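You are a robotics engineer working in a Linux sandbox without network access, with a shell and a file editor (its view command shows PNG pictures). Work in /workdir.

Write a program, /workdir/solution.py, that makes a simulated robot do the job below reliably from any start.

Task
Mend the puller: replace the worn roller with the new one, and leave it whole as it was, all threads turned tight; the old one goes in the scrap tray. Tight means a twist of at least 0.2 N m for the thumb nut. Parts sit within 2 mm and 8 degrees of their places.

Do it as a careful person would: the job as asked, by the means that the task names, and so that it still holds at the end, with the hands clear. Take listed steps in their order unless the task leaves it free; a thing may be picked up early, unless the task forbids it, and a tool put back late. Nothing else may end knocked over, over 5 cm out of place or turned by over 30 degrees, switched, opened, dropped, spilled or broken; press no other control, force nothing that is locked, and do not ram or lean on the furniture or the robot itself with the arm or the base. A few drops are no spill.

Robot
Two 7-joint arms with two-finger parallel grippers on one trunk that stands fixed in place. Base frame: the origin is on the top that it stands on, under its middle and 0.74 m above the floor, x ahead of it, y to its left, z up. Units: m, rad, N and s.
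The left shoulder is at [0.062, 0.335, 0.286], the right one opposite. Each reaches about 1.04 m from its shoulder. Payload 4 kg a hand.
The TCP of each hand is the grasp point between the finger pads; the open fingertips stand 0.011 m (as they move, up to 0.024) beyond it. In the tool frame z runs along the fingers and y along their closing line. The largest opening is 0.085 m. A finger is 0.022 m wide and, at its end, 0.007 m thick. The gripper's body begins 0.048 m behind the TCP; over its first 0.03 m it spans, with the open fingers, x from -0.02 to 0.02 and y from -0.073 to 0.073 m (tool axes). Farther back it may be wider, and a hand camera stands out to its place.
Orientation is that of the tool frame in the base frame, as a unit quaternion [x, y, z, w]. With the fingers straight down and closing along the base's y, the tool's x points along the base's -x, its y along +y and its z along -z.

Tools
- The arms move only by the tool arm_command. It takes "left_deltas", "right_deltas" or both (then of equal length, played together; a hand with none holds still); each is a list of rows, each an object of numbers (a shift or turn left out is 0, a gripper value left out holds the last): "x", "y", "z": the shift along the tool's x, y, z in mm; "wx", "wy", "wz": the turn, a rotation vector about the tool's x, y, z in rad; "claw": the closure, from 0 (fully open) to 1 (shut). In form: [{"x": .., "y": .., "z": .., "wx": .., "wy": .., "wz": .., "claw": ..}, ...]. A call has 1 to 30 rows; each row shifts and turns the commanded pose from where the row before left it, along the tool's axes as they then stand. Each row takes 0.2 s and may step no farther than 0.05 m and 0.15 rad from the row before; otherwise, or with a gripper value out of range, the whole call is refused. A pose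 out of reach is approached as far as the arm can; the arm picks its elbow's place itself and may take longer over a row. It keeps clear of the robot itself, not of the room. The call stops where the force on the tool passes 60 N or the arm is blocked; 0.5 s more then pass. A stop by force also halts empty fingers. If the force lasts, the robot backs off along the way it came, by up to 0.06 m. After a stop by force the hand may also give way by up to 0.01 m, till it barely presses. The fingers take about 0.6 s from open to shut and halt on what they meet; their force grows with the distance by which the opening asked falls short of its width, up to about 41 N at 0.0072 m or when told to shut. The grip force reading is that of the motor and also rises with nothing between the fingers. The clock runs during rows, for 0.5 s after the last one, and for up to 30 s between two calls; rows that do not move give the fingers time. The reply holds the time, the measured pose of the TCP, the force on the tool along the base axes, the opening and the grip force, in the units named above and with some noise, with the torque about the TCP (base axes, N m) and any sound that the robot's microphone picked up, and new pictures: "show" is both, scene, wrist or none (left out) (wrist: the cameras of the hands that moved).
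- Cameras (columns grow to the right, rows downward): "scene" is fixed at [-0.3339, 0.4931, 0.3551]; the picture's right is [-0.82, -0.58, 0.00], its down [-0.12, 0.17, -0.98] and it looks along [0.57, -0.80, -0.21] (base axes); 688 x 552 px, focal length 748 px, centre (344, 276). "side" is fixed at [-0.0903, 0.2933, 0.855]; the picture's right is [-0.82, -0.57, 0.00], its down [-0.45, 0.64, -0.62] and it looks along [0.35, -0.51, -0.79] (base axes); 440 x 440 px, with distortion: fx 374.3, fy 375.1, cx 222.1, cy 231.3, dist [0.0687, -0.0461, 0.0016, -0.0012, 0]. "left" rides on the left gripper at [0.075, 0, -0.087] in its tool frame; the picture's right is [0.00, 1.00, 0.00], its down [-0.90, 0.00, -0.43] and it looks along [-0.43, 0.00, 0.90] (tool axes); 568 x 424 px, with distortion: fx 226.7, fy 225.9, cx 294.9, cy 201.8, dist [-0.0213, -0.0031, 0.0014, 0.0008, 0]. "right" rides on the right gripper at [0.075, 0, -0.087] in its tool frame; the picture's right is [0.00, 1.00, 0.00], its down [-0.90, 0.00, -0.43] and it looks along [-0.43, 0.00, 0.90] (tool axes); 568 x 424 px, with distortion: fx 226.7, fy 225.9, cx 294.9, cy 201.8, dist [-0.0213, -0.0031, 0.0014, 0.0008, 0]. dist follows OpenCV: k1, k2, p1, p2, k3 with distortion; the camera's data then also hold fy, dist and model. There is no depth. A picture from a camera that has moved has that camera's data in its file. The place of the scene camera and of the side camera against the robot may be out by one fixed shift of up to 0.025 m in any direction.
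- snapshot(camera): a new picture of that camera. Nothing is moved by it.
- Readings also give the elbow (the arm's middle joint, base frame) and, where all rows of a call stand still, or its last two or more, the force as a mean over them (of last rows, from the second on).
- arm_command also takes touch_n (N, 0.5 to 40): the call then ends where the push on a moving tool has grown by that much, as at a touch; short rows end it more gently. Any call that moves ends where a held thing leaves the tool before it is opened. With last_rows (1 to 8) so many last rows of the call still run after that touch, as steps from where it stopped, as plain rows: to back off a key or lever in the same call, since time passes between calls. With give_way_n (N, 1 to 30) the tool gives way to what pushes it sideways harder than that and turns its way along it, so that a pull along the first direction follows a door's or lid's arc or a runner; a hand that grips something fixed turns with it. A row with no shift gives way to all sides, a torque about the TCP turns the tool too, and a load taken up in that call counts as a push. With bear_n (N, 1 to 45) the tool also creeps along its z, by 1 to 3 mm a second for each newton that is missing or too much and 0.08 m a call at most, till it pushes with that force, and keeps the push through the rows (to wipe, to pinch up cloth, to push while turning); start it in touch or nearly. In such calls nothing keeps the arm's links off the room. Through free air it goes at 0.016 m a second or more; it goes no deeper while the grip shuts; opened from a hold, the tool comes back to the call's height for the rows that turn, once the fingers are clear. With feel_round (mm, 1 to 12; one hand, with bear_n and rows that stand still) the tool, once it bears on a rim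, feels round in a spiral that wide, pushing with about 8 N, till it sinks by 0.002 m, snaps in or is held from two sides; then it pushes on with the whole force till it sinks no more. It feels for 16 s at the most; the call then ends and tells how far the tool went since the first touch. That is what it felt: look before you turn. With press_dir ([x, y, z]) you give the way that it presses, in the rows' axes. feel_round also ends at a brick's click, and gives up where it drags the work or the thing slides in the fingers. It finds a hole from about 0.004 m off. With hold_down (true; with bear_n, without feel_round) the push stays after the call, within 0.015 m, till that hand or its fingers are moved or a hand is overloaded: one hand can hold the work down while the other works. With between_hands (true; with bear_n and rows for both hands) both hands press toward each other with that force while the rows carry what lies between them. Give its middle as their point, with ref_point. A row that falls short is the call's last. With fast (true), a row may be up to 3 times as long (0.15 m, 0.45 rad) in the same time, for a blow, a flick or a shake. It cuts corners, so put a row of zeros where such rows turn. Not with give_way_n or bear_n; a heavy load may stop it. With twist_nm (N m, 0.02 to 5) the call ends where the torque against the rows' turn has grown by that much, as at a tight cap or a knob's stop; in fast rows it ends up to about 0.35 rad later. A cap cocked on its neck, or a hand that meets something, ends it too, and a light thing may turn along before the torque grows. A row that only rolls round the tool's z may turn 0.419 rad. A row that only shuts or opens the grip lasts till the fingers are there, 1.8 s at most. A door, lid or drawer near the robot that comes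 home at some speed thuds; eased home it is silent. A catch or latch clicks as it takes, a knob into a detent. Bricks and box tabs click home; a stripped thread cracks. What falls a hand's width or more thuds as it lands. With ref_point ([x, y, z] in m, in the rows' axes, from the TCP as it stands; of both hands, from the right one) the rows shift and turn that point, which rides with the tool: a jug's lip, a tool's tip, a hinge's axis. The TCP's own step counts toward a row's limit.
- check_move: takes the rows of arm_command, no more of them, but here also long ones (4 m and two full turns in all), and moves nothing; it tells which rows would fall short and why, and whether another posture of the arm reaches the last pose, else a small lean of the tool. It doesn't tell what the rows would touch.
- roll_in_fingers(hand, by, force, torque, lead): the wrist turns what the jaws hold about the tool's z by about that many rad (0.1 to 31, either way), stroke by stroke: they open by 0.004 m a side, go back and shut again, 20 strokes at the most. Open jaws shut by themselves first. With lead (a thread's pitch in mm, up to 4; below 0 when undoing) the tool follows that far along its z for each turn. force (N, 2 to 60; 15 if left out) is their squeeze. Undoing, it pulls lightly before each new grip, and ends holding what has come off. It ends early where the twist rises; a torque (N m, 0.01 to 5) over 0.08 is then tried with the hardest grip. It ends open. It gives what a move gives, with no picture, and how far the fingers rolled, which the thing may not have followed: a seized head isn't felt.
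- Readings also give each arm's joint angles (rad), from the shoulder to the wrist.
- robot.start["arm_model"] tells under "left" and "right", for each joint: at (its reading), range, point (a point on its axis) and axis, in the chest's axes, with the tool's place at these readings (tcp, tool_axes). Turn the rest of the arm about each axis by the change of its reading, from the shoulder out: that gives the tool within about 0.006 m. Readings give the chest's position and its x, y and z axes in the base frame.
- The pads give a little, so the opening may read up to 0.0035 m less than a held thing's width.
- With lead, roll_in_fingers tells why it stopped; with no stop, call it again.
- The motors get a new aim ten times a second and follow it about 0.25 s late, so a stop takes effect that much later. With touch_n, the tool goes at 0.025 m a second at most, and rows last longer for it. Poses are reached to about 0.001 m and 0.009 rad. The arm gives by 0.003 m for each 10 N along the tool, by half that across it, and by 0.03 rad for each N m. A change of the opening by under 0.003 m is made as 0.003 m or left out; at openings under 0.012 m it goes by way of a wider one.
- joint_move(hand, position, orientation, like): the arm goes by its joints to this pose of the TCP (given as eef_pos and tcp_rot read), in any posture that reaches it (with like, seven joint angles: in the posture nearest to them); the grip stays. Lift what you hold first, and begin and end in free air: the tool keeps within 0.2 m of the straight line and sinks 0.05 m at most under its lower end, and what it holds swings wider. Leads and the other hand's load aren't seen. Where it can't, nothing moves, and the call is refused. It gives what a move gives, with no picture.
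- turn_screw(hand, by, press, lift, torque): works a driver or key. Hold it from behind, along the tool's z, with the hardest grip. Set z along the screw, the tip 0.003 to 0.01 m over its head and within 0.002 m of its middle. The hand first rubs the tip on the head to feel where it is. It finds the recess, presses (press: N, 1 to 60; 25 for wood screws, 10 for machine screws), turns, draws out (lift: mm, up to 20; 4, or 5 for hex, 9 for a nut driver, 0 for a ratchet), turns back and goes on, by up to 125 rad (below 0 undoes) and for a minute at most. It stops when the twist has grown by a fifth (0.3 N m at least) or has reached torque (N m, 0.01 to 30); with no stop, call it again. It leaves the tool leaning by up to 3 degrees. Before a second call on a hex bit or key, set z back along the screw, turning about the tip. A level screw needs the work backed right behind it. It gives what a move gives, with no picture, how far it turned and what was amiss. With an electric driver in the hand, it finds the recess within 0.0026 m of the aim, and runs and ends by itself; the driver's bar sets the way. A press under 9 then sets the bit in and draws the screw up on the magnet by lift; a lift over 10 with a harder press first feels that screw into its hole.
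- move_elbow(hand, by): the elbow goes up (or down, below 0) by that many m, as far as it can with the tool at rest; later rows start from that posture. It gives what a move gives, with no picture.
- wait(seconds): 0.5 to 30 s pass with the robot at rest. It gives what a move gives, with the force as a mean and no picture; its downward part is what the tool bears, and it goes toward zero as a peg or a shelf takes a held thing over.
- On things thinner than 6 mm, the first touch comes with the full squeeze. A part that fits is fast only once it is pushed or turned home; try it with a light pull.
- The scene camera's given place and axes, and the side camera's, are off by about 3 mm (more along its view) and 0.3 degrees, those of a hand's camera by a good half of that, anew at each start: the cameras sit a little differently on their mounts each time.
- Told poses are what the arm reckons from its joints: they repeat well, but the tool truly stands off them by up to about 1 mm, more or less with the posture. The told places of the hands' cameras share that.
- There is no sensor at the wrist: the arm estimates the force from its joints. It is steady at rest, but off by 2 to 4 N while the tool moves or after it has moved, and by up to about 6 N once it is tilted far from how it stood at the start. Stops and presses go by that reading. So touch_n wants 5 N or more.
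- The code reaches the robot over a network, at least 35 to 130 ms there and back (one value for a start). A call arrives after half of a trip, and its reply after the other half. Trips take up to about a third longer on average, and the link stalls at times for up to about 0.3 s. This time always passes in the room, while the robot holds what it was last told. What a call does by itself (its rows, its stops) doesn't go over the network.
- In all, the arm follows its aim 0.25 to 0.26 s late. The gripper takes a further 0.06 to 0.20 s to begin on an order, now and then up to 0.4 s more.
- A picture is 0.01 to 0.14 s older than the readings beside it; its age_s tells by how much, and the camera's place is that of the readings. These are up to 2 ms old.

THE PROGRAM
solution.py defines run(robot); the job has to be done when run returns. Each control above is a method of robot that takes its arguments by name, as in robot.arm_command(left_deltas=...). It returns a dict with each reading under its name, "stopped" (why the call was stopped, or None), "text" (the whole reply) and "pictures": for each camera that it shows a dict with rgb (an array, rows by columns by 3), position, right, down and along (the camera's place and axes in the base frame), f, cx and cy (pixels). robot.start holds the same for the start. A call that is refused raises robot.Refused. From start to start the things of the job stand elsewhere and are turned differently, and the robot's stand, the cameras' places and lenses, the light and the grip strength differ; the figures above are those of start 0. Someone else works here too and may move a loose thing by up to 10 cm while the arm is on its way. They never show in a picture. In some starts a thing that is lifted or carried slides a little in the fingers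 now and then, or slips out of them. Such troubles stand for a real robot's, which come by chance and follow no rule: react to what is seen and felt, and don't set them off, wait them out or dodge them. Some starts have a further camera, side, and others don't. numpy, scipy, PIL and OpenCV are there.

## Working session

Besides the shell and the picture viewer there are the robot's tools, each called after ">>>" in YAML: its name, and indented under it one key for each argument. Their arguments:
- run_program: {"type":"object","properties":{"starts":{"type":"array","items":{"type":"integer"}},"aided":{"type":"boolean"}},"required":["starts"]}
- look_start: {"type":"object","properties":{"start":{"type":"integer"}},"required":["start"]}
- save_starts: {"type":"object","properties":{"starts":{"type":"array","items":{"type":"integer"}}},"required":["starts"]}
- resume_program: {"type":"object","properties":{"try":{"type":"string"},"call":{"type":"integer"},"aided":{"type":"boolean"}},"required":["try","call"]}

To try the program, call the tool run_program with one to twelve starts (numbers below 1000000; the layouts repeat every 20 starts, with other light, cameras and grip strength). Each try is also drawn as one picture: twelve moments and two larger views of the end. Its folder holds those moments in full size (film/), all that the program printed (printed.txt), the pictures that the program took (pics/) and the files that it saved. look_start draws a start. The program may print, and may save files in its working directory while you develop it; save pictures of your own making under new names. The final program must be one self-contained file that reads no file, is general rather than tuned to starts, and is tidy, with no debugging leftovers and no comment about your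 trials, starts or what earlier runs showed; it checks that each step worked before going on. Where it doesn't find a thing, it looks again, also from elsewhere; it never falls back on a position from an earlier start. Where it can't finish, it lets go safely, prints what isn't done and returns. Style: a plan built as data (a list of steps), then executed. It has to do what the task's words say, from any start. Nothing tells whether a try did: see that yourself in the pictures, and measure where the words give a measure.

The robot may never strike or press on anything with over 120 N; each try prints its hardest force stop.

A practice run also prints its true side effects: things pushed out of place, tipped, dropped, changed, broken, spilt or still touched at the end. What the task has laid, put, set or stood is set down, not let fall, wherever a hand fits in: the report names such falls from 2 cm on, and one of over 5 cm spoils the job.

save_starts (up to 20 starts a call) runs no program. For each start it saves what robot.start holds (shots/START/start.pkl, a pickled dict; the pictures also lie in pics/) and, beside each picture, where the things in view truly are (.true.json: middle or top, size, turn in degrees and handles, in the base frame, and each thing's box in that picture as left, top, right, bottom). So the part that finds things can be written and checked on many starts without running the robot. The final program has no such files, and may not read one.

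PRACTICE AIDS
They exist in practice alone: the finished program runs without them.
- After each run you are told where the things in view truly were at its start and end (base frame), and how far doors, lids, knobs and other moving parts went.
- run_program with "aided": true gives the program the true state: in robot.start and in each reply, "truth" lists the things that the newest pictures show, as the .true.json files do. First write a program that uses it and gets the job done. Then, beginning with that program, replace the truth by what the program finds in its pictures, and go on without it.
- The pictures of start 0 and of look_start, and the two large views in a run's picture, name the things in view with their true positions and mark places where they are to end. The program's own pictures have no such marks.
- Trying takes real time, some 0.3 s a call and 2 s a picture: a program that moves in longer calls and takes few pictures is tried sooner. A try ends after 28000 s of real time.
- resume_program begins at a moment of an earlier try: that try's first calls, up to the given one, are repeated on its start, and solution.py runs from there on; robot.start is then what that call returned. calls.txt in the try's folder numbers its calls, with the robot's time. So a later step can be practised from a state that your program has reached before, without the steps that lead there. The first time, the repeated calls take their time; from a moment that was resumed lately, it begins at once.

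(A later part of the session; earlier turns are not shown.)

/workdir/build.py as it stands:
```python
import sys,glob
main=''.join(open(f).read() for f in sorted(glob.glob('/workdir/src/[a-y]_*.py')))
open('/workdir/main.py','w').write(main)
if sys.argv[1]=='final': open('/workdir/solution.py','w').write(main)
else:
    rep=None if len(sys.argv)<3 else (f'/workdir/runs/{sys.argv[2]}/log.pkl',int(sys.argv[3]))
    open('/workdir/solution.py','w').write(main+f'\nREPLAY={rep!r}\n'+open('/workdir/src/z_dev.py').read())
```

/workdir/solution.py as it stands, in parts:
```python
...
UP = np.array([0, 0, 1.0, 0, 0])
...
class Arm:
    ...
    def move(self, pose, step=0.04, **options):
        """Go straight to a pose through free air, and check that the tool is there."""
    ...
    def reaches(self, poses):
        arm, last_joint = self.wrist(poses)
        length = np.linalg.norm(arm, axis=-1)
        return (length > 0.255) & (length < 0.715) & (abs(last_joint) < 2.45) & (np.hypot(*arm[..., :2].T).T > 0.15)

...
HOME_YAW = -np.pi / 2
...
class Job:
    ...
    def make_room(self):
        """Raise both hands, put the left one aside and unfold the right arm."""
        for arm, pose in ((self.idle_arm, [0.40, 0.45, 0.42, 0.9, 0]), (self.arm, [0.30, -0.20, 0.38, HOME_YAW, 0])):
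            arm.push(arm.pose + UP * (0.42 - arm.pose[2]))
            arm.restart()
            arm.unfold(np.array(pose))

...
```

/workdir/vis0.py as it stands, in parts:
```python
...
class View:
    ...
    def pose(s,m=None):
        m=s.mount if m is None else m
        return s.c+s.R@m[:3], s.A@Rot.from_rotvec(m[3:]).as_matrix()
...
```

View /workdir/runs/012_start5/film.png

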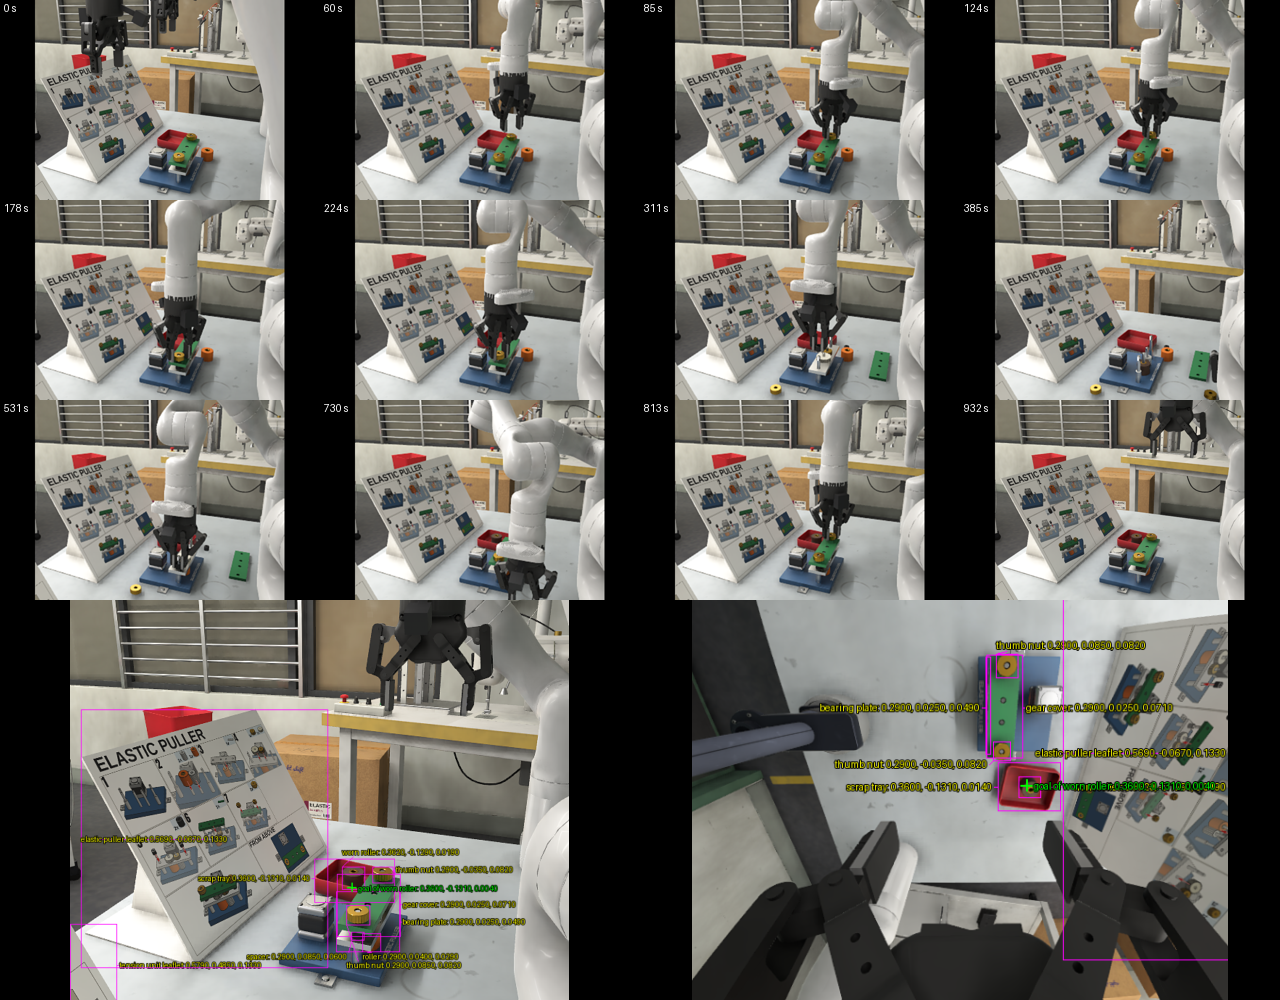

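```bash
cd /workdir && for s in 0 8 15; do echo "=== $s"; grep -v -E "roll |push |  match|  fit" runs/012_start$s/notes.txt | cut -c1-230 | awk '!(/TROUBLE/ && seen[$0]++)' | uniq | head -75; done
```

```text
=== 0
[0 t0] STEP make_room
[4 t17] STEP survey
[10 t25] STEP measure_puller
[21 t60] STEP unscrew right thumb nut
[52 t154]   free True [ 3.4 -3.4] [2.6, 2.3, 4.7]
[52 t154]   hold right thumb nut [ 0.  -0.  11.7] op 0.026 grip 39.9
[52 t154] STEP take_off right thumb nut
[54 t155]   best [ 56.  146.   26.7] [-90.   0.] room [16.7]
[61 t165]   locate right thumb nut True [ 56.3 146.   15. ] truth [ 56. 146.   8.] yaw 55.0 tilt 0
[61 t165] STEP unscrew left thumb nut
[92 t259]   free True [ 3.  -3.6] [1.9, 1.7, 2.8]
[92 t259]   hold left thumb nut [-0.5 -0.  11.5] op 0.026 grip 40.0
[92 t259] STEP take_off left thumb nut
[94 t260]   best [ 224.  -105.5   26.5] [-90.   0.] room [16.4]
[97 t266]    STOP stopped in row 6 (right hand): the force on the tool changed by as much as was asked; the commanded pose now lies on the row's line, as far along as t [ 224.2 -105.7   26.5]
[100 t268]   locate left thumb nut True [ 224.3 -106.    15. ] truth [ 224. -106.    8.] yaw 56.0 tilt 0
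[100 t268] STEP take_off gear cover
[105 t277]   hold gear cover [-0.3 -0.  16. ] op 0.044 grip 41.0
[107 t279]   best [-16.  158.3  24. ] [-90.   0.] room [22.1]
[114 t291]   locate gear cover True [-15.9 159.5   8. ] truth [-16. 160.   4.] yaw -90.0 tilt 0
[114 t291] STEP take_off right spacer
[120 t302]   hold right spacer [-0.1 -0.  13.9] op 0.0153 grip 40.8
[122 t304]   best [224.  146.1  27.9] [-90.   0.] room [14.2]
[128 t313]   locate right spacer True [224.2 146.4  14. ] truth [224. 146.   7.] yaw -90.0 tilt 0
[128 t313] STEP take_off left spacer
[133 t320]   hold left spacer [-0.2  0.  12.9] op 0.0153 grip 40.8
[135 t321]   best [104.  -81.8  26.9] [-90.   0.] room [14.6]
[141 t330]   locate left spacer True [104.1 -81.9  14. ] truth [104. -82.   7.] yaw -90.0 tilt 0
[141 t330] STEP take_off small gear
[146 t336]   hold small gear [ 0.2  0.  15.2] op 0.026 grip 40.8
[148 t338]   best [272.  133.8  25.2] [-90.   0.] room [12.2]
[154 t346]   locate small gear True [272.2 134.9  10. ] truth [272. 135.   5.] yaw -90.0 tilt 0
[154 t346] STEP take_off large gear
[159 t354]   hold large gear [-1.2 -0.  15.1] op 0.036 grip 41.2
[161 t356]   best [248.  195.2  25.1] [-90.   0.] room [19.4]
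[167 t365]   locate large gear True [248.3 194.5  10. ] truth [249. 194.   5.] yaw -89.0 tilt 0
[167 t365] STEP take_off bearing plate
[172 t374]   hold bearing plate [-0.4  0.  15.2] op 0.044 grip 40.7
[174 t376]   best [-100.   110.4   23.2] [-90.   0.] room [24.4]
[176 t379]    STOP stopped in row 7 (right hand): the held thing left the tool; the commanded pose is now the measured one [-100.5  110.   185.2]
[176 t379]    TEXT heard: thud
[176 t379] TROUBLE stopped in row 7 (right hand): the held thing left the tool; the commanded pose is now the measured one
[177 t380] STEP take_off bearing plate
[179 t382]   best [-100.5  110.    23.2] [-90.   0.] room [24.9]
[181 t384]   locate bearing plate False [-100.5  110.     8. ] truth [-200.  243.    4.] yaw -168.0 tilt 0
[182 t384]   best [-100.5  110.   240. ] [-90.   0.] room [121.]
[185 t386]   best [-198.5  244.    23.2] [-168.    0.] room [33.]
[188 t393]   locate bearing plate True [-199.3  242.8    8. ] truth [-200.  243.    4.] yaw -168.0 tilt 0
[191 t397]   hold bearing plate [-0.1 -0.  14.7] op 0.044 grip 40.7
[193 t398]   best [-100.   110.1   22.7] [-90.   0.] room [24.4]
[199 t406]   locate bearing plate True [-100.3  110.1    8. ] truth [-100.  110.    4.] yaw -90.0 tilt 0
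[199 t406] STEP scrap worn roller
[200 t406]    TEXT right hand would fall short: row 2, 3, 4, 5, 6, 7, 8 (row 2: the arm would meet the robot's body; short by 0.059 m and 0.0 rad; another posture of the arm reaches the last pose)
[201 t406]    TEXT right hand would fall short: row 2, 3, 4, 5, 6, 7, 8 (row 2: the arm would meet the robot's body; short by 0.059 m and 0.035 rad; another posture of the arm reaches the last pose)
[202 t406]    TEXT right hand would fall short: row 2, 3, 4, 5, 6, 7, 8 (row 2: the arm would meet the robot's body; short by 0.059 m and 0.035 rad; another posture of the arm reaches the last pose)
[203 t406]    TEXT right hand would fall short: row 2, 3, 4, 5, 6, 7, 8 (row 2: the arm would meet the robot's body; short by 0.059 m and 0.052 rad; another posture of the arm reaches the last pose)
[204 t406]    TEXT right hand would fall short: row 2, 3, 4, 5, 6, 7, 8 (row 2: the arm would meet the robot's body; short by 0.058 m and 0.052 rad; another posture of the arm reaches the last pose)
[205 t406]    TEXT right hand would fall short: row 2, 3, 4, 5, 6, 7, 8 (row 2: the arm would meet the robot's body; short by 0.059 m and 0.087 rad; another posture of the arm reaches the last pose)
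[206 t406]    TEXT right hand would fall short: row 2, 3, 4, 5, 6, 7, 8 (row 2: the arm would meet the robot's body; short by 0.058 m and 0.087 rad; another posture of the arm reaches the last pose)
[207 t406]    TEXT right hand would fall short: row 2, 3, 4, 5, 6, 7, 8 (row 2: the arm would meet the robot's body; short by 0.059 m and 0.105 rad; another posture of the arm reaches the last pose)
[208 t406]    TEXT right hand would fall short: row 2, 3, 4, 5, 6, 7, 8 (row 2: the arm would meet the robot's body; short by 0.058 m and 0.105 rad; another posture of the arm reaches the last pose)
[209 t406]    TEXT right hand would fall short: row 2, 3, 4, 5, 6, 7, 8 (row 2: the arm would meet the robot's body; short by 0.058 m and 0.14 rad; another posture of the arm reaches the last pose)
[210 t406]    TEXT right hand would fall short: row 2, 3, 4, 5, 6, 7, 8 (row 2: the arm would meet the robot's body; short by 0.058 m and 0.157 rad; another posture of the arm reaches the last pose)
[211 t406]    TEXT right hand would fall short: row 2, 3, 4, 5, 6, 7, 8 (row 2: the arm would meet the robot's body; short by 0.058 m and 0.192 rad; another posture of the arm reaches the last pose)
[211 t406] TROUBLE there is no room for the hand
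[213 t410] STEP scrap worn roller
[214 t410]    TEXT right hand would fall short: row 2, 3, 4, 5, 6, 7, 8 (row 2: the arm would meet the robot's body; short by 0.059 m and 0.0 rad; another posture of the arm reaches the last pose)
[215 t410]    TEXT right hand would fall short: row 2, 3, 4, 5, 6, 7, 8 (row 2: the arm would meet the robot's body; short by 0.059 m and 0.035 rad; another posture of the arm reaches the last pose)
[216 t410]    TEXT right hand would fall short: row 2, 3, 4, 5, 6, 7, 8 (row 2: the arm would meet the robot's body; short by 0.059 m and 0.035 rad; another posture of the arm reaches the last pose)
[217 t410]    TEXT right hand would fall short: row 2, 3, 4, 5, 6, 7, 8 (row 2: the arm would meet the robot's body; short by 0.059 m and 0.052 rad; another posture of the arm reaches the last pose)
[218 t410]    TEXT right hand would fall short: row 2, 3, 4, 5, 6, 7, 8 (row 2: the arm would meet the robot's body; short by 0.058 m and 0.052 rad; another posture of the arm reaches the last pose)
[219 t410]    TEXT right hand would fall short: row 2, 3, 4, 5, 6, 7, 8 (row 2: the arm would meet the robot's body; short by 0.059 m and 0.087 rad; another posture of the arm reaches the last pose)
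[220 t410]    TEXT right hand would fall short: row 2, 3, 4, 5, 6, 7, 8 (row 2: the arm would meet the robot's body; short by 0.058 m and 0.087 rad; another posture of the arm reaches the last pose)
[221 t410]    TEXT right hand would fall short: row 2, 3, 4, 5, 6, 7, 8 (row 2: the arm would meet the robot's body; short by 0.059 m and 0.105 rad; another posture of the arm reaches the last pose)
[222 t410]    TEXT right hand would fall short: row 2, 3, 4, 5, 6, 7, 8 (row 2: the arm would meet the robot's body; short by 0.058 m and 0.105 rad; another posture of the arm reaches the last pose)
=== 8
[0 t0] STEP make_room
[4 t11] STEP survey
[10 t21] STEP measure_puller
[21 t56] STEP unscrew right thumb nut
[52 t151]   free True [ 3.2 -3.4] [-1.2, -2.4, 0.1]
[52 t151]   hold right thumb nut [ 0.2 -0.  11.4] op 0.0256 grip 48.8
[52 t151] STEP take_off right thumb nut
[54 t152]   best [176.  -34.2  26.4] [-90.   0.] room [14.]
[60 t160]   locate right thumb nut True [175.7 -33.7  15. ] truth [176. -33.   8.] yaw 54.0 tilt 0
[60 t160] STEP unscrew left thumb nut
[92 t261]   free True [ 3.4 -3.1] [-0.2, -0.5, 0.6]
[92 t261]   hold left thumb nut [ 0.1 -0.  11.2] op 0.0256 grip 48.9
[92 t261] STEP take_off left thumb nut
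[94 t262]   best [ 260.  -106.1   26.2] [-90.   0.] room [16.2]
[100 t271]   locate left thumb nut True [ 260.3 -106.5   15. ] truth [ 260. -106.    8.] yaw 55.0 tilt 0
[100 t271] STEP take_off gear cover
[105 t278]   hold gear cover [ 0.1 -0.  15. ] op 0.044 grip 48.1
[107 t280]   best [128.   73.9  23. ] [-90.   0.] room [12.]
[114 t290]   locate gear cover True [127.4  74.8   8. ] truth [128.  75.   4.] yaw -90.0 tilt 0
[114 t290] STEP take_off right spacer
[120 t300]   hold right spacer [ 0.3 -0.  12.7] op 0.0152 grip 49.3
[122 t302]   best [200.  133.7  26.7] [-90.   0.] room [13.]
[129 t312]   locate right spacer True [200.1 134.8  14. ] truth [200. 135.   7.] yaw -90.0 tilt 0
[129 t312] STEP take_off left spacer
[135 t321]   hold left spacer [ 0.3 -0.  13.6] op 0.0152 grip 48.6
[137 t322]   best [428.   85.7  27.6] [-90.   0.] room [12.3]
[143 t331]   locate left spacer True [427.5  85.9  14. ] truth [428.  86.   7.] yaw -90.0 tilt 0
[143 t331] STEP take_off small gear
[148 t339]   hold small gear [-0.7 -0.  15.4] op 0.026 grip 48.9
[150 t340]   best [380.  146.7  25.4] [-90.   0.] room [13.2]
[156 t349]   locate small gear True [380.9 145.8  10. ] truth [381. 146.   5.] yaw -90.0 tilt 0
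[156 t349] STEP take_off large gear
[161 t358]   hold large gear [ 0.1 -0.  15.2] op 0.036 grip 48.3
[163 t360]   best [176.  -94.1  25.2] [-90.   0.] room [17.2]
[170 t369]   locate large gear True [174.9 -93.1  10. ] truth [175. -93.   5.] yaw -90.0 tilt 0
[170 t369] STEP take_off bearing plate
[176 t380]   hold bearing plate [ 0.  -0.  14.6] op 0.044 grip 48.4
[178 t382]   best [440.  170.   22.6] [-45.   0.] room [13.8]
[184 t390]   locate bearing plate True [440.7 170.1   8. ] truth [441. 170.   4.] yaw -45.0 tilt 0
[184 t390] STEP scrap worn roller
[185 t390]   best [ 326. -180.  140.] [-90.   0.] room [92.9]
[188 t395]   locate scrap tray True [ 326.4 -176.6   28. ] truth [ 327. -177.   14.] yaw -148.0 tilt 0
[193 t404]   hold worn roller [ 0.3 -0.   9.8] op 0.036 grip 48.8
[195 t406]   best [ 326.4 -176.9   43.8] [-90.   0.] room [52.1]
[198 t410]   locate scrap tray True [ 324.  -178.6   28. ] truth [ 327. -177.   14.] yaw -148.0 tilt 0
[203 t416]   locate worn roller True [ 326.4 -176.6   34. ] truth [ 326. -176.   19.] yaw -90.0 tilt 0
[203 t416] STEP put_on new roller
[205 t417]   best [408.   -2.   34.7] [0. 0.] room [7.2]
[208 t422]   locate new roller True [408.6   0.9  30. ] truth [408.   1.  15.] yaw 173.0 tilt 0
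[211 t425]   hold new roller [ 0.2 -0.   5.2] op 0.0356 grip 49.6
[222 t443]   locate new roller True [289.6  39.8  44. ] truth [290.  40.  29.] yaw 83.0 tilt 0
[222 t443] STEP put_on bearing plate
[224 t444]   best [440.7 170.1  23.2] [-44.9   0. ] room [14.6]
[228 t449]   locate bearing plate True [440.5 170.2   8. ] truth [441. 170.   4.] yaw -45.0 tilt 0
[231 t453]   hold bearing plate [-0.5 -0.  15.6] op 0.044 grip 48.8
[232 t454] TROUBLE there is no free way for the hand
[233 t456] STEP put_on bearing plate
[233 t456] TROUBLE there is no free way for the hand
[233 t456] STEP put_on bearing plate
[234 t456]   best [439.7 170.3  23.6] [-45.   0.] room [13.6]
[239 t463]   locate bearing plate True [440.4 170.    8. ] truth [440. 170.   4.] yaw -45.0 tilt 0
[239 t463] STEP withdraw
[239 t463] TROUBLE there is no free way for the hand
=== 15
[0 t0] STEP make_room
[4 t12] STEP survey
[10 t20] STEP measure_puller
[21 t55] STEP unscrew right thumb nut
[52 t149]   free True [ 3.7 -3.2] [-0.3, -1.4, -1.0]
[52 t149]   hold right thumb nut [-0.2 -0.  11.4] op 0.0257 grip 43.8
[52 t149] STEP take_off right thumb nut
[54 t150]   best [164.  -81.8  26.4] [-90.   0.] room [13.9]
[60 t158]   locate right thumb nut True [163.6 -81.5  15. ] truth [163. -81.   8.] yaw 54.0 tilt 0
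[60 t158] STEP unscrew left thumb nut
[91 t251]   free True [ 3.3 -3.3] [-0.4, -1.9, -1.3]
[91 t251]   hold left thumb nut [-0.1 -0.  11.5] op 0.0257 grip 44.0
[91 t251] STEP take_off left thumb nut
[93 t252]   best [-28.  122.1  26.5] [-90.   0.] room [14.]
[100 t263]   locate left thumb nut True [-27.9 121.4  15. ] truth [-29. 122.   8.] yaw 55.0 tilt 0
[100 t263] STEP take_off gear cover
[106 t271]   hold gear cover [ 0.6 -0.  15.1] op 0.0439 grip 43.9
[108 t273]   best [-100.   109.4   23.1] [-90.   0.] room [21.9]
[115 t284]   locate gear cover True [-99.7 110.8   8. ] truth [-101.  111.    4.] yaw -90.0 tilt 0
[115 t284] STEP take_off right spacer
[121 t294]   hold right spacer [ 0.5 -0.  13.2] op 0.0151 grip 43.5
[123 t296]   best [128.  -46.5  27.2] [-90.   0.] room [12.9]
[129 t303]   locate right spacer True [127.9 -45.8  14. ] truth [127. -45.   7.] yaw -90.0 tilt 0
[129 t303] STEP take_off left spacer
[134 t310]   hold left spacer [ 0.1 -0.  13. ] op 0.0151 grip 43.9
[136 t312]   best [236.  229.9  27. ] [-90.   0.] room [14.]
[142 t319]   locate left spacer True [236.9 230.9  14. ] truth [236. 231.   7.] yaw -90.0 tilt 0
[142 t319] STEP take_off small gear
[147 t327]   hold small gear [-0.6 -0.  15.2] op 0.0259 grip 44.0
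[149 t329]   best [-16.  182.6  25.2] [-90.   0.] room [12.9]
[156 t340]   locate small gear True [-16.1 182.   10. ] truth [-17. 182.   5.] yaw -90.0 tilt 0
[156 t340] STEP take_off large gear
[162 t350]   hold large gear [ 0.5 -0.  14.9] op 0.036 grip 43.1
[164 t351]    TEXT right hand would fall short: row 4, 5, 6 (row 4: the arm would meet the other arm; short by 0.059 m and 0.0 rad; another posture of the arm reaches the last pose)
[165 t351]   best [224.3 -70.3  24.9] [-45.   0.] room [12.]
[171 t359]   locate large gear True [224.  -69.7  10. ] truth [224. -69.   5.] yaw -45.0 tilt 0
[171 t359] STEP take_off bearing plate
[176 t368]   hold bearing plate [-0.1 -0.  15.2] op 0.0439 grip 43.7
[178 t370]    TEXT right hand would fall short: row 3, 4, 5, 6, 7 (row 3: the arm would meet the robot's body; short by 0.081 m and 0.0 rad; another posture of the arm reaches the last pose)
[179 t370]    TEXT right hand would fall short: row 3, 4, 5, 6, 7 (row 3: the arm would meet the robot's body; short by 0.083 m and 0.0 rad; another posture of the arm reaches the last pose)
[180 t370]    TEXT right hand would fall short: row 3, 4, 5, 6, 7 (row 3: the arm would meet the robot's body; short by 0.075 m and 0.0 rad; another posture of the arm reaches the last pose)
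[181 t370]    TEXT right hand would fall short: row 3, 4, 5, 6, 7 (row 3: the arm would meet the robot's body; short by 0.085 m and 0.0 rad; another posture of the arm reaches the last pose)
[182 t370]    TEXT right hand would fall short: row 3, 4, 5, 6, 7 (row 3: the arm would meet the robot's body; short by 0.038 m and 0.105 rad; another posture of the arm reaches the last pose)
[183 t370]    TEXT right hand would fall short: row 3, 4, 5, 6, 7 (row 3: the arm would meet the robot's body; short by 0.041 m and 0.105 rad; another posture of the arm reaches the last pose)
[184 t370]    TEXT right hand would fall short: row 3, 4, 5, 6, 7 (row 3: the arm would meet the robot's body; short by 0.044 m and 0.122 rad; another posture of the arm reaches the last pose)
[185 t370]    TEXT right hand would fall short: row 3, 4, 5, 6, 7 (row 3: the arm would meet the robot's body; short by 0.079 m and 0.209 rad; another posture of the arm reaches the last pose)
[186 t370]    TEXT right hand would fall short: row 3, 4, 5, 6, 7 (row 3: the arm would meet the robot's body; short by 0.05 m and 0.122 rad; another posture of the arm reaches the last pose)
[187 t370]    TEXT right hand would fall short: row 3, 4, 5, 6, 7 (row 3: the arm would meet the robot's body; short by 0.054 m and 0.14 rad; another posture of the arm reaches the last pose)
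[188 t370]    TEXT right hand would fall short: row 3, 4, 5, 6, 7 (row 3: the arm would meet the robot's body; short by 0.079 m and 0.227 rad; another posture of the arm reaches the last pose)
[189 t370]    TEXT right hand would fall short: row 3, 4, 5, 6, 7, 8 (row 3: the arm would meet the robot's body; short by 0.006 m and 0.035 rad; another posture of the arm reaches the last pose)
[189 t370] TROUBLE there is no room for the hand
[190 t372] STEP take_off bearing plate
[191 t372]    TEXT right hand would fall short: row 3, 4, 5, 6, 7 (row 3: the arm would meet the robot's body; short by 0.079 m and 0.0 rad; another posture of the arm reaches the last pose)
[192 t372]    TEXT right hand would fall short: row 3, 4, 5, 6, 7 (row 3: the arm would meet the robot's body; short by 0.081 m and 0.0 rad; another posture of the arm reaches the last pose)
[193 t372]    TEXT right hand would fall short: row 3, 4, 5, 6, 7 (row 3: the arm would meet the robot's body; short by 0.075 m and 0.0 rad; another posture of the arm reaches the last pose)
[194 t372]    TEXT right hand would fall short: row 3, 4, 5, 6, 7 (row 3: the arm would meet the robot's body; short by 0.086 m and 0.0 rad; another posture of the arm reaches the last pose)
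[195 t372]    TEXT right hand would fall short: row 3, 4, 5, 6, 7 (row 3: the arm would meet the robot's body; short by 0.038 m and 0.105 rad; another posture of the arm reaches the last pose)
[196 t372]    TEXT right hand would fall short: row 3, 4, 5, 6, 7 (row 3: the arm would meet the robot's body; short by 0.039 m and 0.105 rad; another posture of the arm reaches the last pose)
[197 t372]    TEXT right hand would fall short: row 3, 4, 5, 6, 7 (row 3: the arm would meet the robot's body; short by 0.045 m and 0.122 rad; another posture of the arm reaches the last pose)
[198 t372]    TEXT right hand would fall short: row 3, 4, 5, 6, 7 (row 3: the arm would meet the robot's body; short by 0.081 m and 0.209 rad; another posture of the arm reaches the last pose)
[199 t372]    TEXT right hand would fall short: row 3, 4, 5, 6, 7 (row 3: the arm would meet the robot's body; short by 0.051 m and 0.14 rad; another posture of the arm reaches the last pose)
[200 t372]    TEXT right hand would fall short: row 3, 4, 5, 6, 7 (row 3: the arm would meet the robot's body; short by 0.056 m and 0.14 rad; another posture of the arm reaches the last pose)
[201 t372]    TEXT right hand would fall short: row 3, 4, 5, 6, 7 (row 3: the arm would meet the robot's body; short by 0.081 m and 0.227 rad; another posture of the arm reaches the last pose)
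[202 t372]    TEXT right hand would fall short: row 3, 4, 5, 6, 7, 8 (row 3: the arm would meet the robot's body; short by 0.006 m and 0.035 rad; another posture of the arm reaches the last pose)
[202 t372] TROUBLE there is no room for the hand
[202 t372] STEP take_off bearing plate
[203 t372]    TEXT right hand would fall short: row 3, 4, 5, 6, 7 (row 3: the arm would meet the robot's body; short by 0.079 m and 0.0 rad; another posture of the arm reaches the last pose)
[204 t372]    TEXT right hand would fall short: row 3, 4, 5, 6, 7 (row 3: the arm would meet the robot's body; short by 0.081 m and 0.0 rad; another posture of the arm reaches the last pose)
[205 t372]    TEXT right hand would fall short: row 3, 4, 5, 6, 7 (row 3: the arm would meet the robot's body; short by 0.075 m and 0.0 rad; another posture of the arm reaches the last pose)
[206 t372]    TEXT right hand would fall short: row 3, 4, 5, 6, 7 (row 3: the arm would meet the robot's body; short by 0.086 m and 0.0 rad; another posture of the arm reaches the last pose)
[207 t372]    TEXT right hand would fall short: row 3, 4, 5, 6, 7 (row 3: the arm would meet the robot's body; short by 0.038 m and 0.105 rad; another posture of the arm reaches the last pose)
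[208 t372]    TEXT right hand would fall short: row 3, 4, 5, 6, 7 (row 3: the arm would meet the robot's body; short by 0.039 m and 0.105 rad; another posture of the arm reaches the last pose)
[209 t372]    TEXT right hand would fall short: row 3, 4, 5, 6, 7 (row 3: the arm would meet the robot's body; short by 0.045 m and 0.122 rad; another posture of the arm reaches the last pose)
[210 t372]    TEXT right hand would fall short: row 3, 4, 5, 6, 7 (row 3: the arm would meet the robot's body; short by 0.081 m and 0.209 rad; another posture of the arm reaches the last pose)
[211 t372]    TEXT right hand would fall short: row 3, 4, 5, 6, 7 (row 3: the arm would meet the robot's body; short by 0.051 m and 0.14 rad; another posture of the arm reaches the last pose)
```

View /workdir/runs/012_start0/film.png

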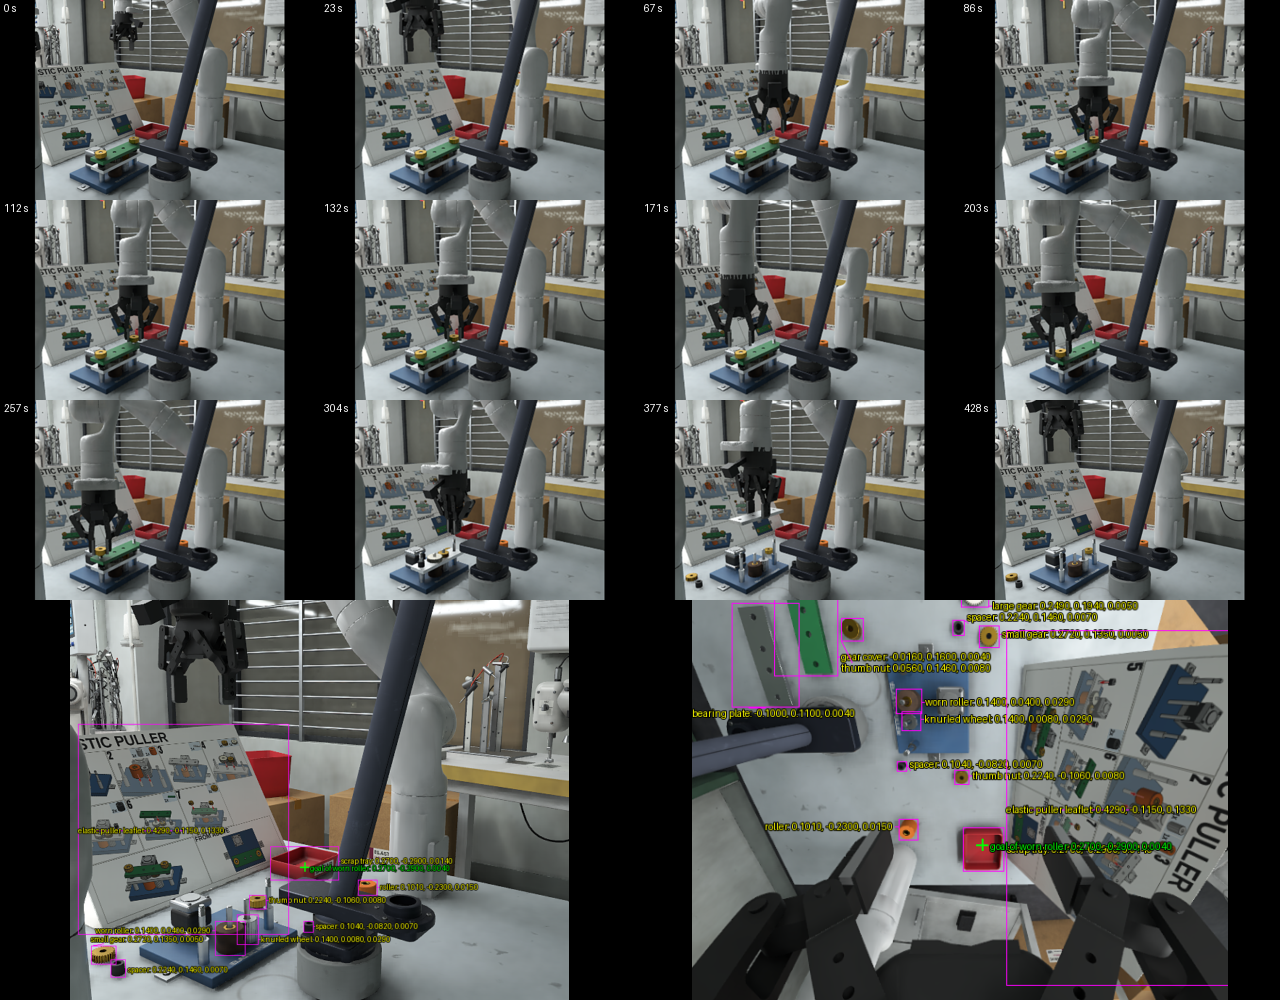

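View /workdir/runs/012_start15/film.png

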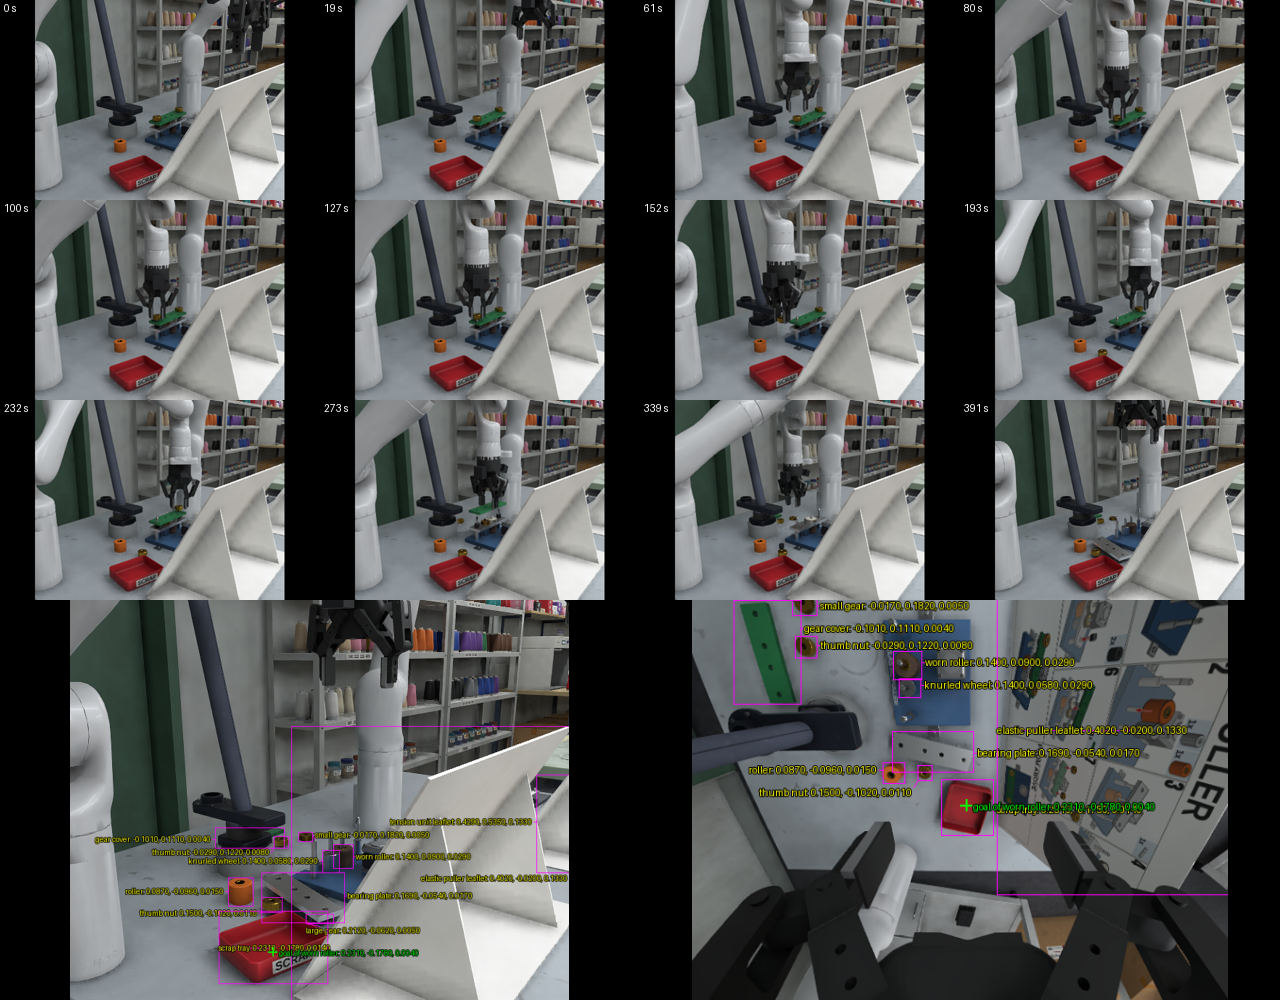

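```bash
cd /workdir && cat show.py && sed -n 1,200p vis0.py | grep -n "def " && cat > mast.py <<'E'
import json,numpy as np,cv2,pickle
ims=[]
for s in (0,15,5,8):
    st=pickle.load(open(f'shots/{s}/start.pkl','rb'))
    p=st['pictures']['scene']; im=p['rgb'][:,:,::-1].copy()
    R=np.column_stack([p['right'],p['down'],p['along']])
    def pr(P):
        c=(np.array(P)-p['position'])@R; return tuple(np.rint(c[:2]/c[2]*p['f']+[p['cx'],p['cy']]).astype(int))
    print(s,p['position'])
    for x in (-0.2,-0.15,-0.1,-0.05,0,0.05):
        cv2.line(im,pr([x,0,0]),pr([x,0,0.5]),(0,255,255),1); cv2.putText(im,str(x),pr([x,0,0]),0,0.4,(0,0,255))
    for z in np.arange(0,0.51,0.05):
        cv2.line(im,pr([-0.2,0,z]),pr([0.05,0,z]),(0,255,0),1)
    ims.append(im)
cv2.imwrite('v/mast.png',np.vstack([np.hstack(ims[:2]),np.hstack(ims[2:])]))
E
python3 mast.py
```

```text
import pickle,sys,cv2,numpy as np
def sheet(pics,out,cols,crop=None,scale=1.0):
    ims=[]
    for p in pics:
        im=p['rgb'][:,:,::-1]
        if crop: im=im[crop[1]:crop[3],crop[0]:crop[2]]
        im=cv2.resize(im,None,fx=scale,fy=scale,interpolation=cv2.INTER_CUBIC).copy()
        cv2.putText(im,str(p.get('tag','')),(4,14),cv2.FONT_HERSHEY_SIMPLEX,0.5,(255,0,255),1); ims.append(im)
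    while len(ims)%cols: ims.append(np.zeros_like(ims[0]))
    cv2.imwrite(out,np.vstack([np.hstack(ims[i:i+cols]) for i in range(0,len(ims),cols)]))
6:def nominal():
9:    def __init__(s,pic,mount=np.zeros(6),told=False):
15:    def pose(s,m=None):
18:    def project(s,P,m=None):
21:    def sample(s,uv,off=0.0):
24:    def ortho(s,c,z,half,res,off=0.0):
29:def ring(radius,z,count,centre=(0,0)):
33:def rectangle(hx,hy,z,pitch=0.008,centre=(0,0)):
41:def placed(edges,p,R):
43:def Rz(a): return Rot.from_euler('z',a).as_matrix()
44:def measure(view,edges,reach,m=None,off=0.0):
58:def refine(scene,x0,sigma,reaches=(4,3,2,1.5,1.5),off=0.0):
62:        def errs(x): return np.concatenate([((v.project(e[...,0,:],m)-t)*n).sum(-1).mean(1) for (v,e,m),(t,n,_,_) in zip(scene(x0+x*sigma),seen)])
70:def overlay(view,edges,m=None,scale=3,off=0.0,box=None):
76:def puller_model():
81:def calib(pics,c):
85:def plate(): return np.concatenate([rectangle(0.022,0.074,0)]+[ring(0.0043,0,6,(0,y)) for y in (-0.06,-0.017,0.015,0.06)])
86:def tip(w): return 0.011+(np.sqrt(0.05714**2-(w/2-0.0049)**2)-0.04304)*0.93
0 [-0.3339  0.4931  0.3551]
15 [ 0.6462 -0.6245  0.3733]
5 [0.1133 0.6682 0.4397]
8 [-0.0638 -1.1121  0.4857]
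```

View /workdir/v/mast.png

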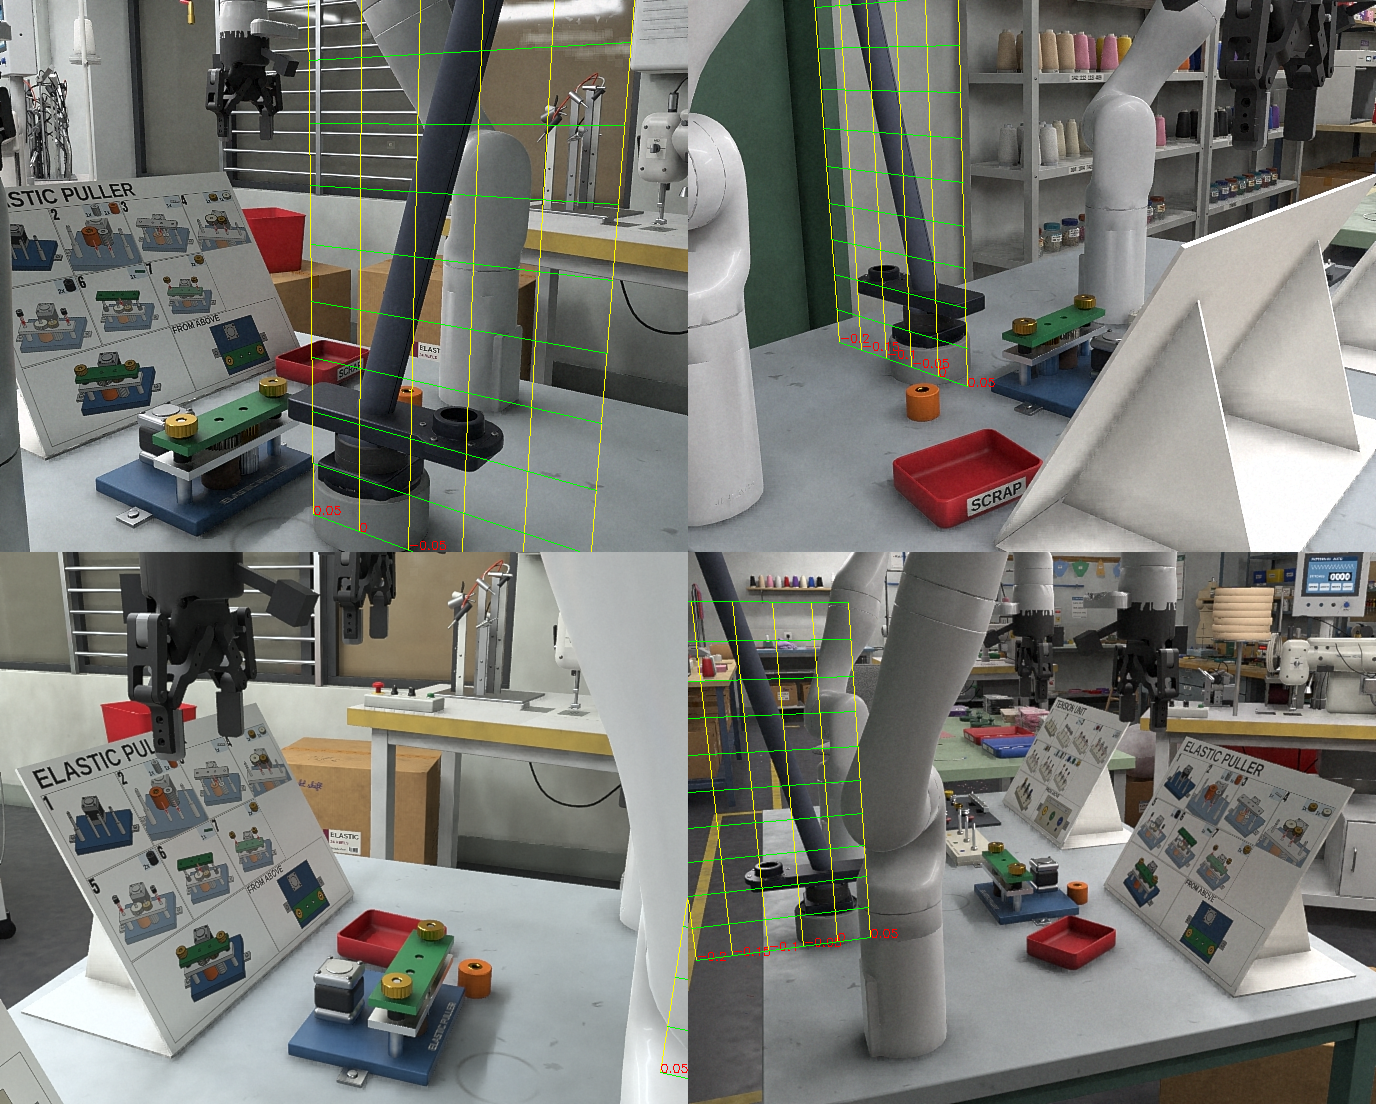

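```bash
cd /workdir && python3 build.py final && cat >> solution.py <<'E'

def run(robot):
    job = Job(robot); job.make_room(); arm = job.arm
    arm.move(np.array([0.2, 0.05, 0.38, HOME_YAW, 0])); arm.move(np.array([0.17, 0.05, 0.16, HOME_YAW, 0]))
    out = open('notes.txt', 'w')
    for yaw in (-90, 0, -180, -270):
        print('yaw', yaw, file=out)
        for x in np.arange(0.32, -0.07, -0.03):
            line = ''
            for y in np.arange(0.39, -0.29, -0.03):
                if x > 0.14 and abs(y) < 0.1: line += ' '; continue
                p = np.array([x, y, 0.025, np.radians(yaw), 0])
                hub = arm.pose.copy(); hub[3] = p[3]
                rows, _, _ = arm.rows([hub, p + UP * 0.135, p], step=0.12, turn=0.5)
                t = robot.check_move(right_deltas=rows[:30])['text']
                c = '.' if 'short' not in t else 'B' if 'body' in t else 'A' if 'other arm' in t else 'x'
                line += c.lower() if c != '.' and not arm.reaches(p) else ',' if not arm.reaches(p) else c.upper()
            print('%5.2f' % x, line, file=out, flush=True)
E
python3 -c "import solution"
```

```text
(no output)
```

>>> run_program:
  starts: [15]
  aided: true

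```text
start 15: the program ran to its end; ended at 101 s after 1098 calls; force stops 0; side effects: none; picture: runs/013_start15/film.png
truly, at the start (base frame, m): roller middle [0.087, -0.096, 0.015], turned 153.0 degrees; knurled wheel middle [0.14, 0.058, 0.029], turned -90.0 degrees; bearing plate middle [0.14, 0.075, 0.049], turned -90.0 degrees; large gear middle [0.14, 0.09, 0.058], turned -90.0 degrees; small gear middle [0.14, 0.058, 0.058], turned -90.0 degrees; gear cover middle [0.14, 0.075, 0.071], turned -90.0 degrees; spacer middle [0.14, 0.135, 0.06], turned -90.0 degrees; spacer middle [0.14, 0.015, 0.06], turned -90.0 degrees; thumb nut middle [0.14, 0.135, 0.082], turned -90.0 degrees; thumb nut middle [0.14, 0.015, 0.082], turned -90.0 degrees; worn roller middle [0.14, 0.09, 0.029], turned -90.0 degrees; scrap top [0.231, -0.178, 0.004], turned 76.0 degrees; elastic puller leaflet middle [0.402, -0.02, 0.133], turned -90.0 degrees; tension unit leaflet middle [0.429, 0.535, 0.133], turned -90.0 degrees; scrap tray middle [0.231, -0.178, 0.014], turned 76.0 degrees
truly, at the end (base frame, m): roller middle [0.087, -0.096, 0.015], turned 153.0 degrees; knurled wheel middle [0.14, 0.058, 0.029], turned -90.0 degrees; bearing plate middle [0.14, 0.075, 0.049], turned -90.0 degrees; large gear middle [0.14, 0.09, 0.058], turned -90.0 degrees; small gear middle [0.14, 0.058, 0.058], turned -90.0 degrees; gear cover middle [0.14, 0.075, 0.071], turned -90.0 degrees; spacer middle [0.14, 0.135, 0.06], turned -90.0 degrees; spacer middle [0.14, 0.015, 0.06], turned -90.0 degrees; thumb nut middle [0.14, 0.135, 0.082], turned -90.0 degrees; thumb nut middle [0.14, 0.015, 0.082], turned -90.0 degrees; worn roller middle [0.14, 0.09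, 0.029], turned -90.0 degrees; scrap top [0.231, -0.178, 0.004], turned 76.0 degrees; elastic puller leaflet middle [0.402, -0.02, 0.133], turned -90.0 degrees; scrap tray middle [0.231, -0.178, 0.014], turned 76.0 degrees; tension unit leaflet middle [0.429, 0.535, 0.133], turned -90.0 degrees
```

```bash
cd /workdir && cat runs/013_start15/notes.txt
```

```text
yaw -90
 0.32 xx........       ......
 0.29 xx........       ....,,
 0.26 xx........       ..,,xx
 0.23 x.........       .,,xxx
 0.20 x.........       .,xxxx
 0.17 aABA......       ,xxxxx
 0.14 aAAAAAA...       ,xxxxx
 0.11 aAAAAAA......B..,xxxxxx
 0.08 aAAAAAAA....BBB.,xxxxxx
 0.05 aAAAAAAA...BBBBB,xxxxxx
 0.02 aAAAAAA....BBBBBbxxxxxx
-0.01 aAAAAAA....BBBBBbxxxxxx
-0.04 aAAAAA.....BBBBBBbxxxxx
-0.07 aAAAA......BBBBBBbbxxxx
yaw 0
 0.32 xx........       ,,,,,,
 0.29 xx........       .,,,,,
 0.26 xx........       ..,,xx
 0.23 x.........       .,,xxx
 0.20 aAAA......       .,xxxx
 0.17 aAAAAA....       ,xxxxb
 0.14 aAAAAA....       ,xxxxx
 0.11 aAAAAA..........,xxxxxx
 0.08 aAAABAB.....BBB.,xxxxxx
 0.05 aABABBA....BBBBB,xxxxxx
 0.02 aAABBAA...BBBBBBbxxxxxx
-0.01 bBBBAA....BBBBBBbxxxxxx
-0.04 bBBA......BBBBBBB,xxxxx
-0.07 aBA.......BBBBBBBbxxxxx
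yaw -180
 0.32 xx........       ......
 0.29 xx........       ....,,
 0.26 xx........       ..,,xx
 0.23 x.........       .,,xxx
 0.20 x.........       .,xxxx
 0.17 aAAA......       ,xxxxx
 0.14 aAAAA.....       ,xxxxx
 0.11 aABBBB..........,xxxxxx
 0.08 bBBBBAB.........,xxxxxx
 0.05 bABABBA....BBBBB,xxxxxx
 0.02 bAABBAA...BBBBBBbxxxxxx
-0.01 bBBBAA....BBBBBBbxxxxxx
-0.04 bBBAAA....BBBBBBB,xxxxx
-0.07 aBAAA.....BBBBBBBbxxxxx
yaw -270
 0.32 xx,,,,,,,,       ......
 0.29 xx,,,,,,,,       ....,,
 0.26 xx,,,,,,,,       ..,,xx
 0.23 x,,,,,,,,,       ,,xxxx
 0.20 x,,,,,,,,,       ,xxxxx
 0.17 bbbb,,,,,,       ,xxxxx
 0.14 baaaa,,,,,       xxxxxx
 0.11 aaaaaa,,,,,,,b,,,xxxxxx
 0.08 aaaaaa,,,,,,bbb,,xxxxxx
 0.05 aaaaaa,,,,,bbbbb,xxbbxx
 0.02 aaaaaa,,,,bbbbbb,xxxbxx
-0.01 aaaaabbbbbbbbbbb,xxbxbb
-0.04 aaaabbbbbbbbbbbbbxbbbxx
-0.07 aaabbbbbbbbbbbbbb,xbbbb
```

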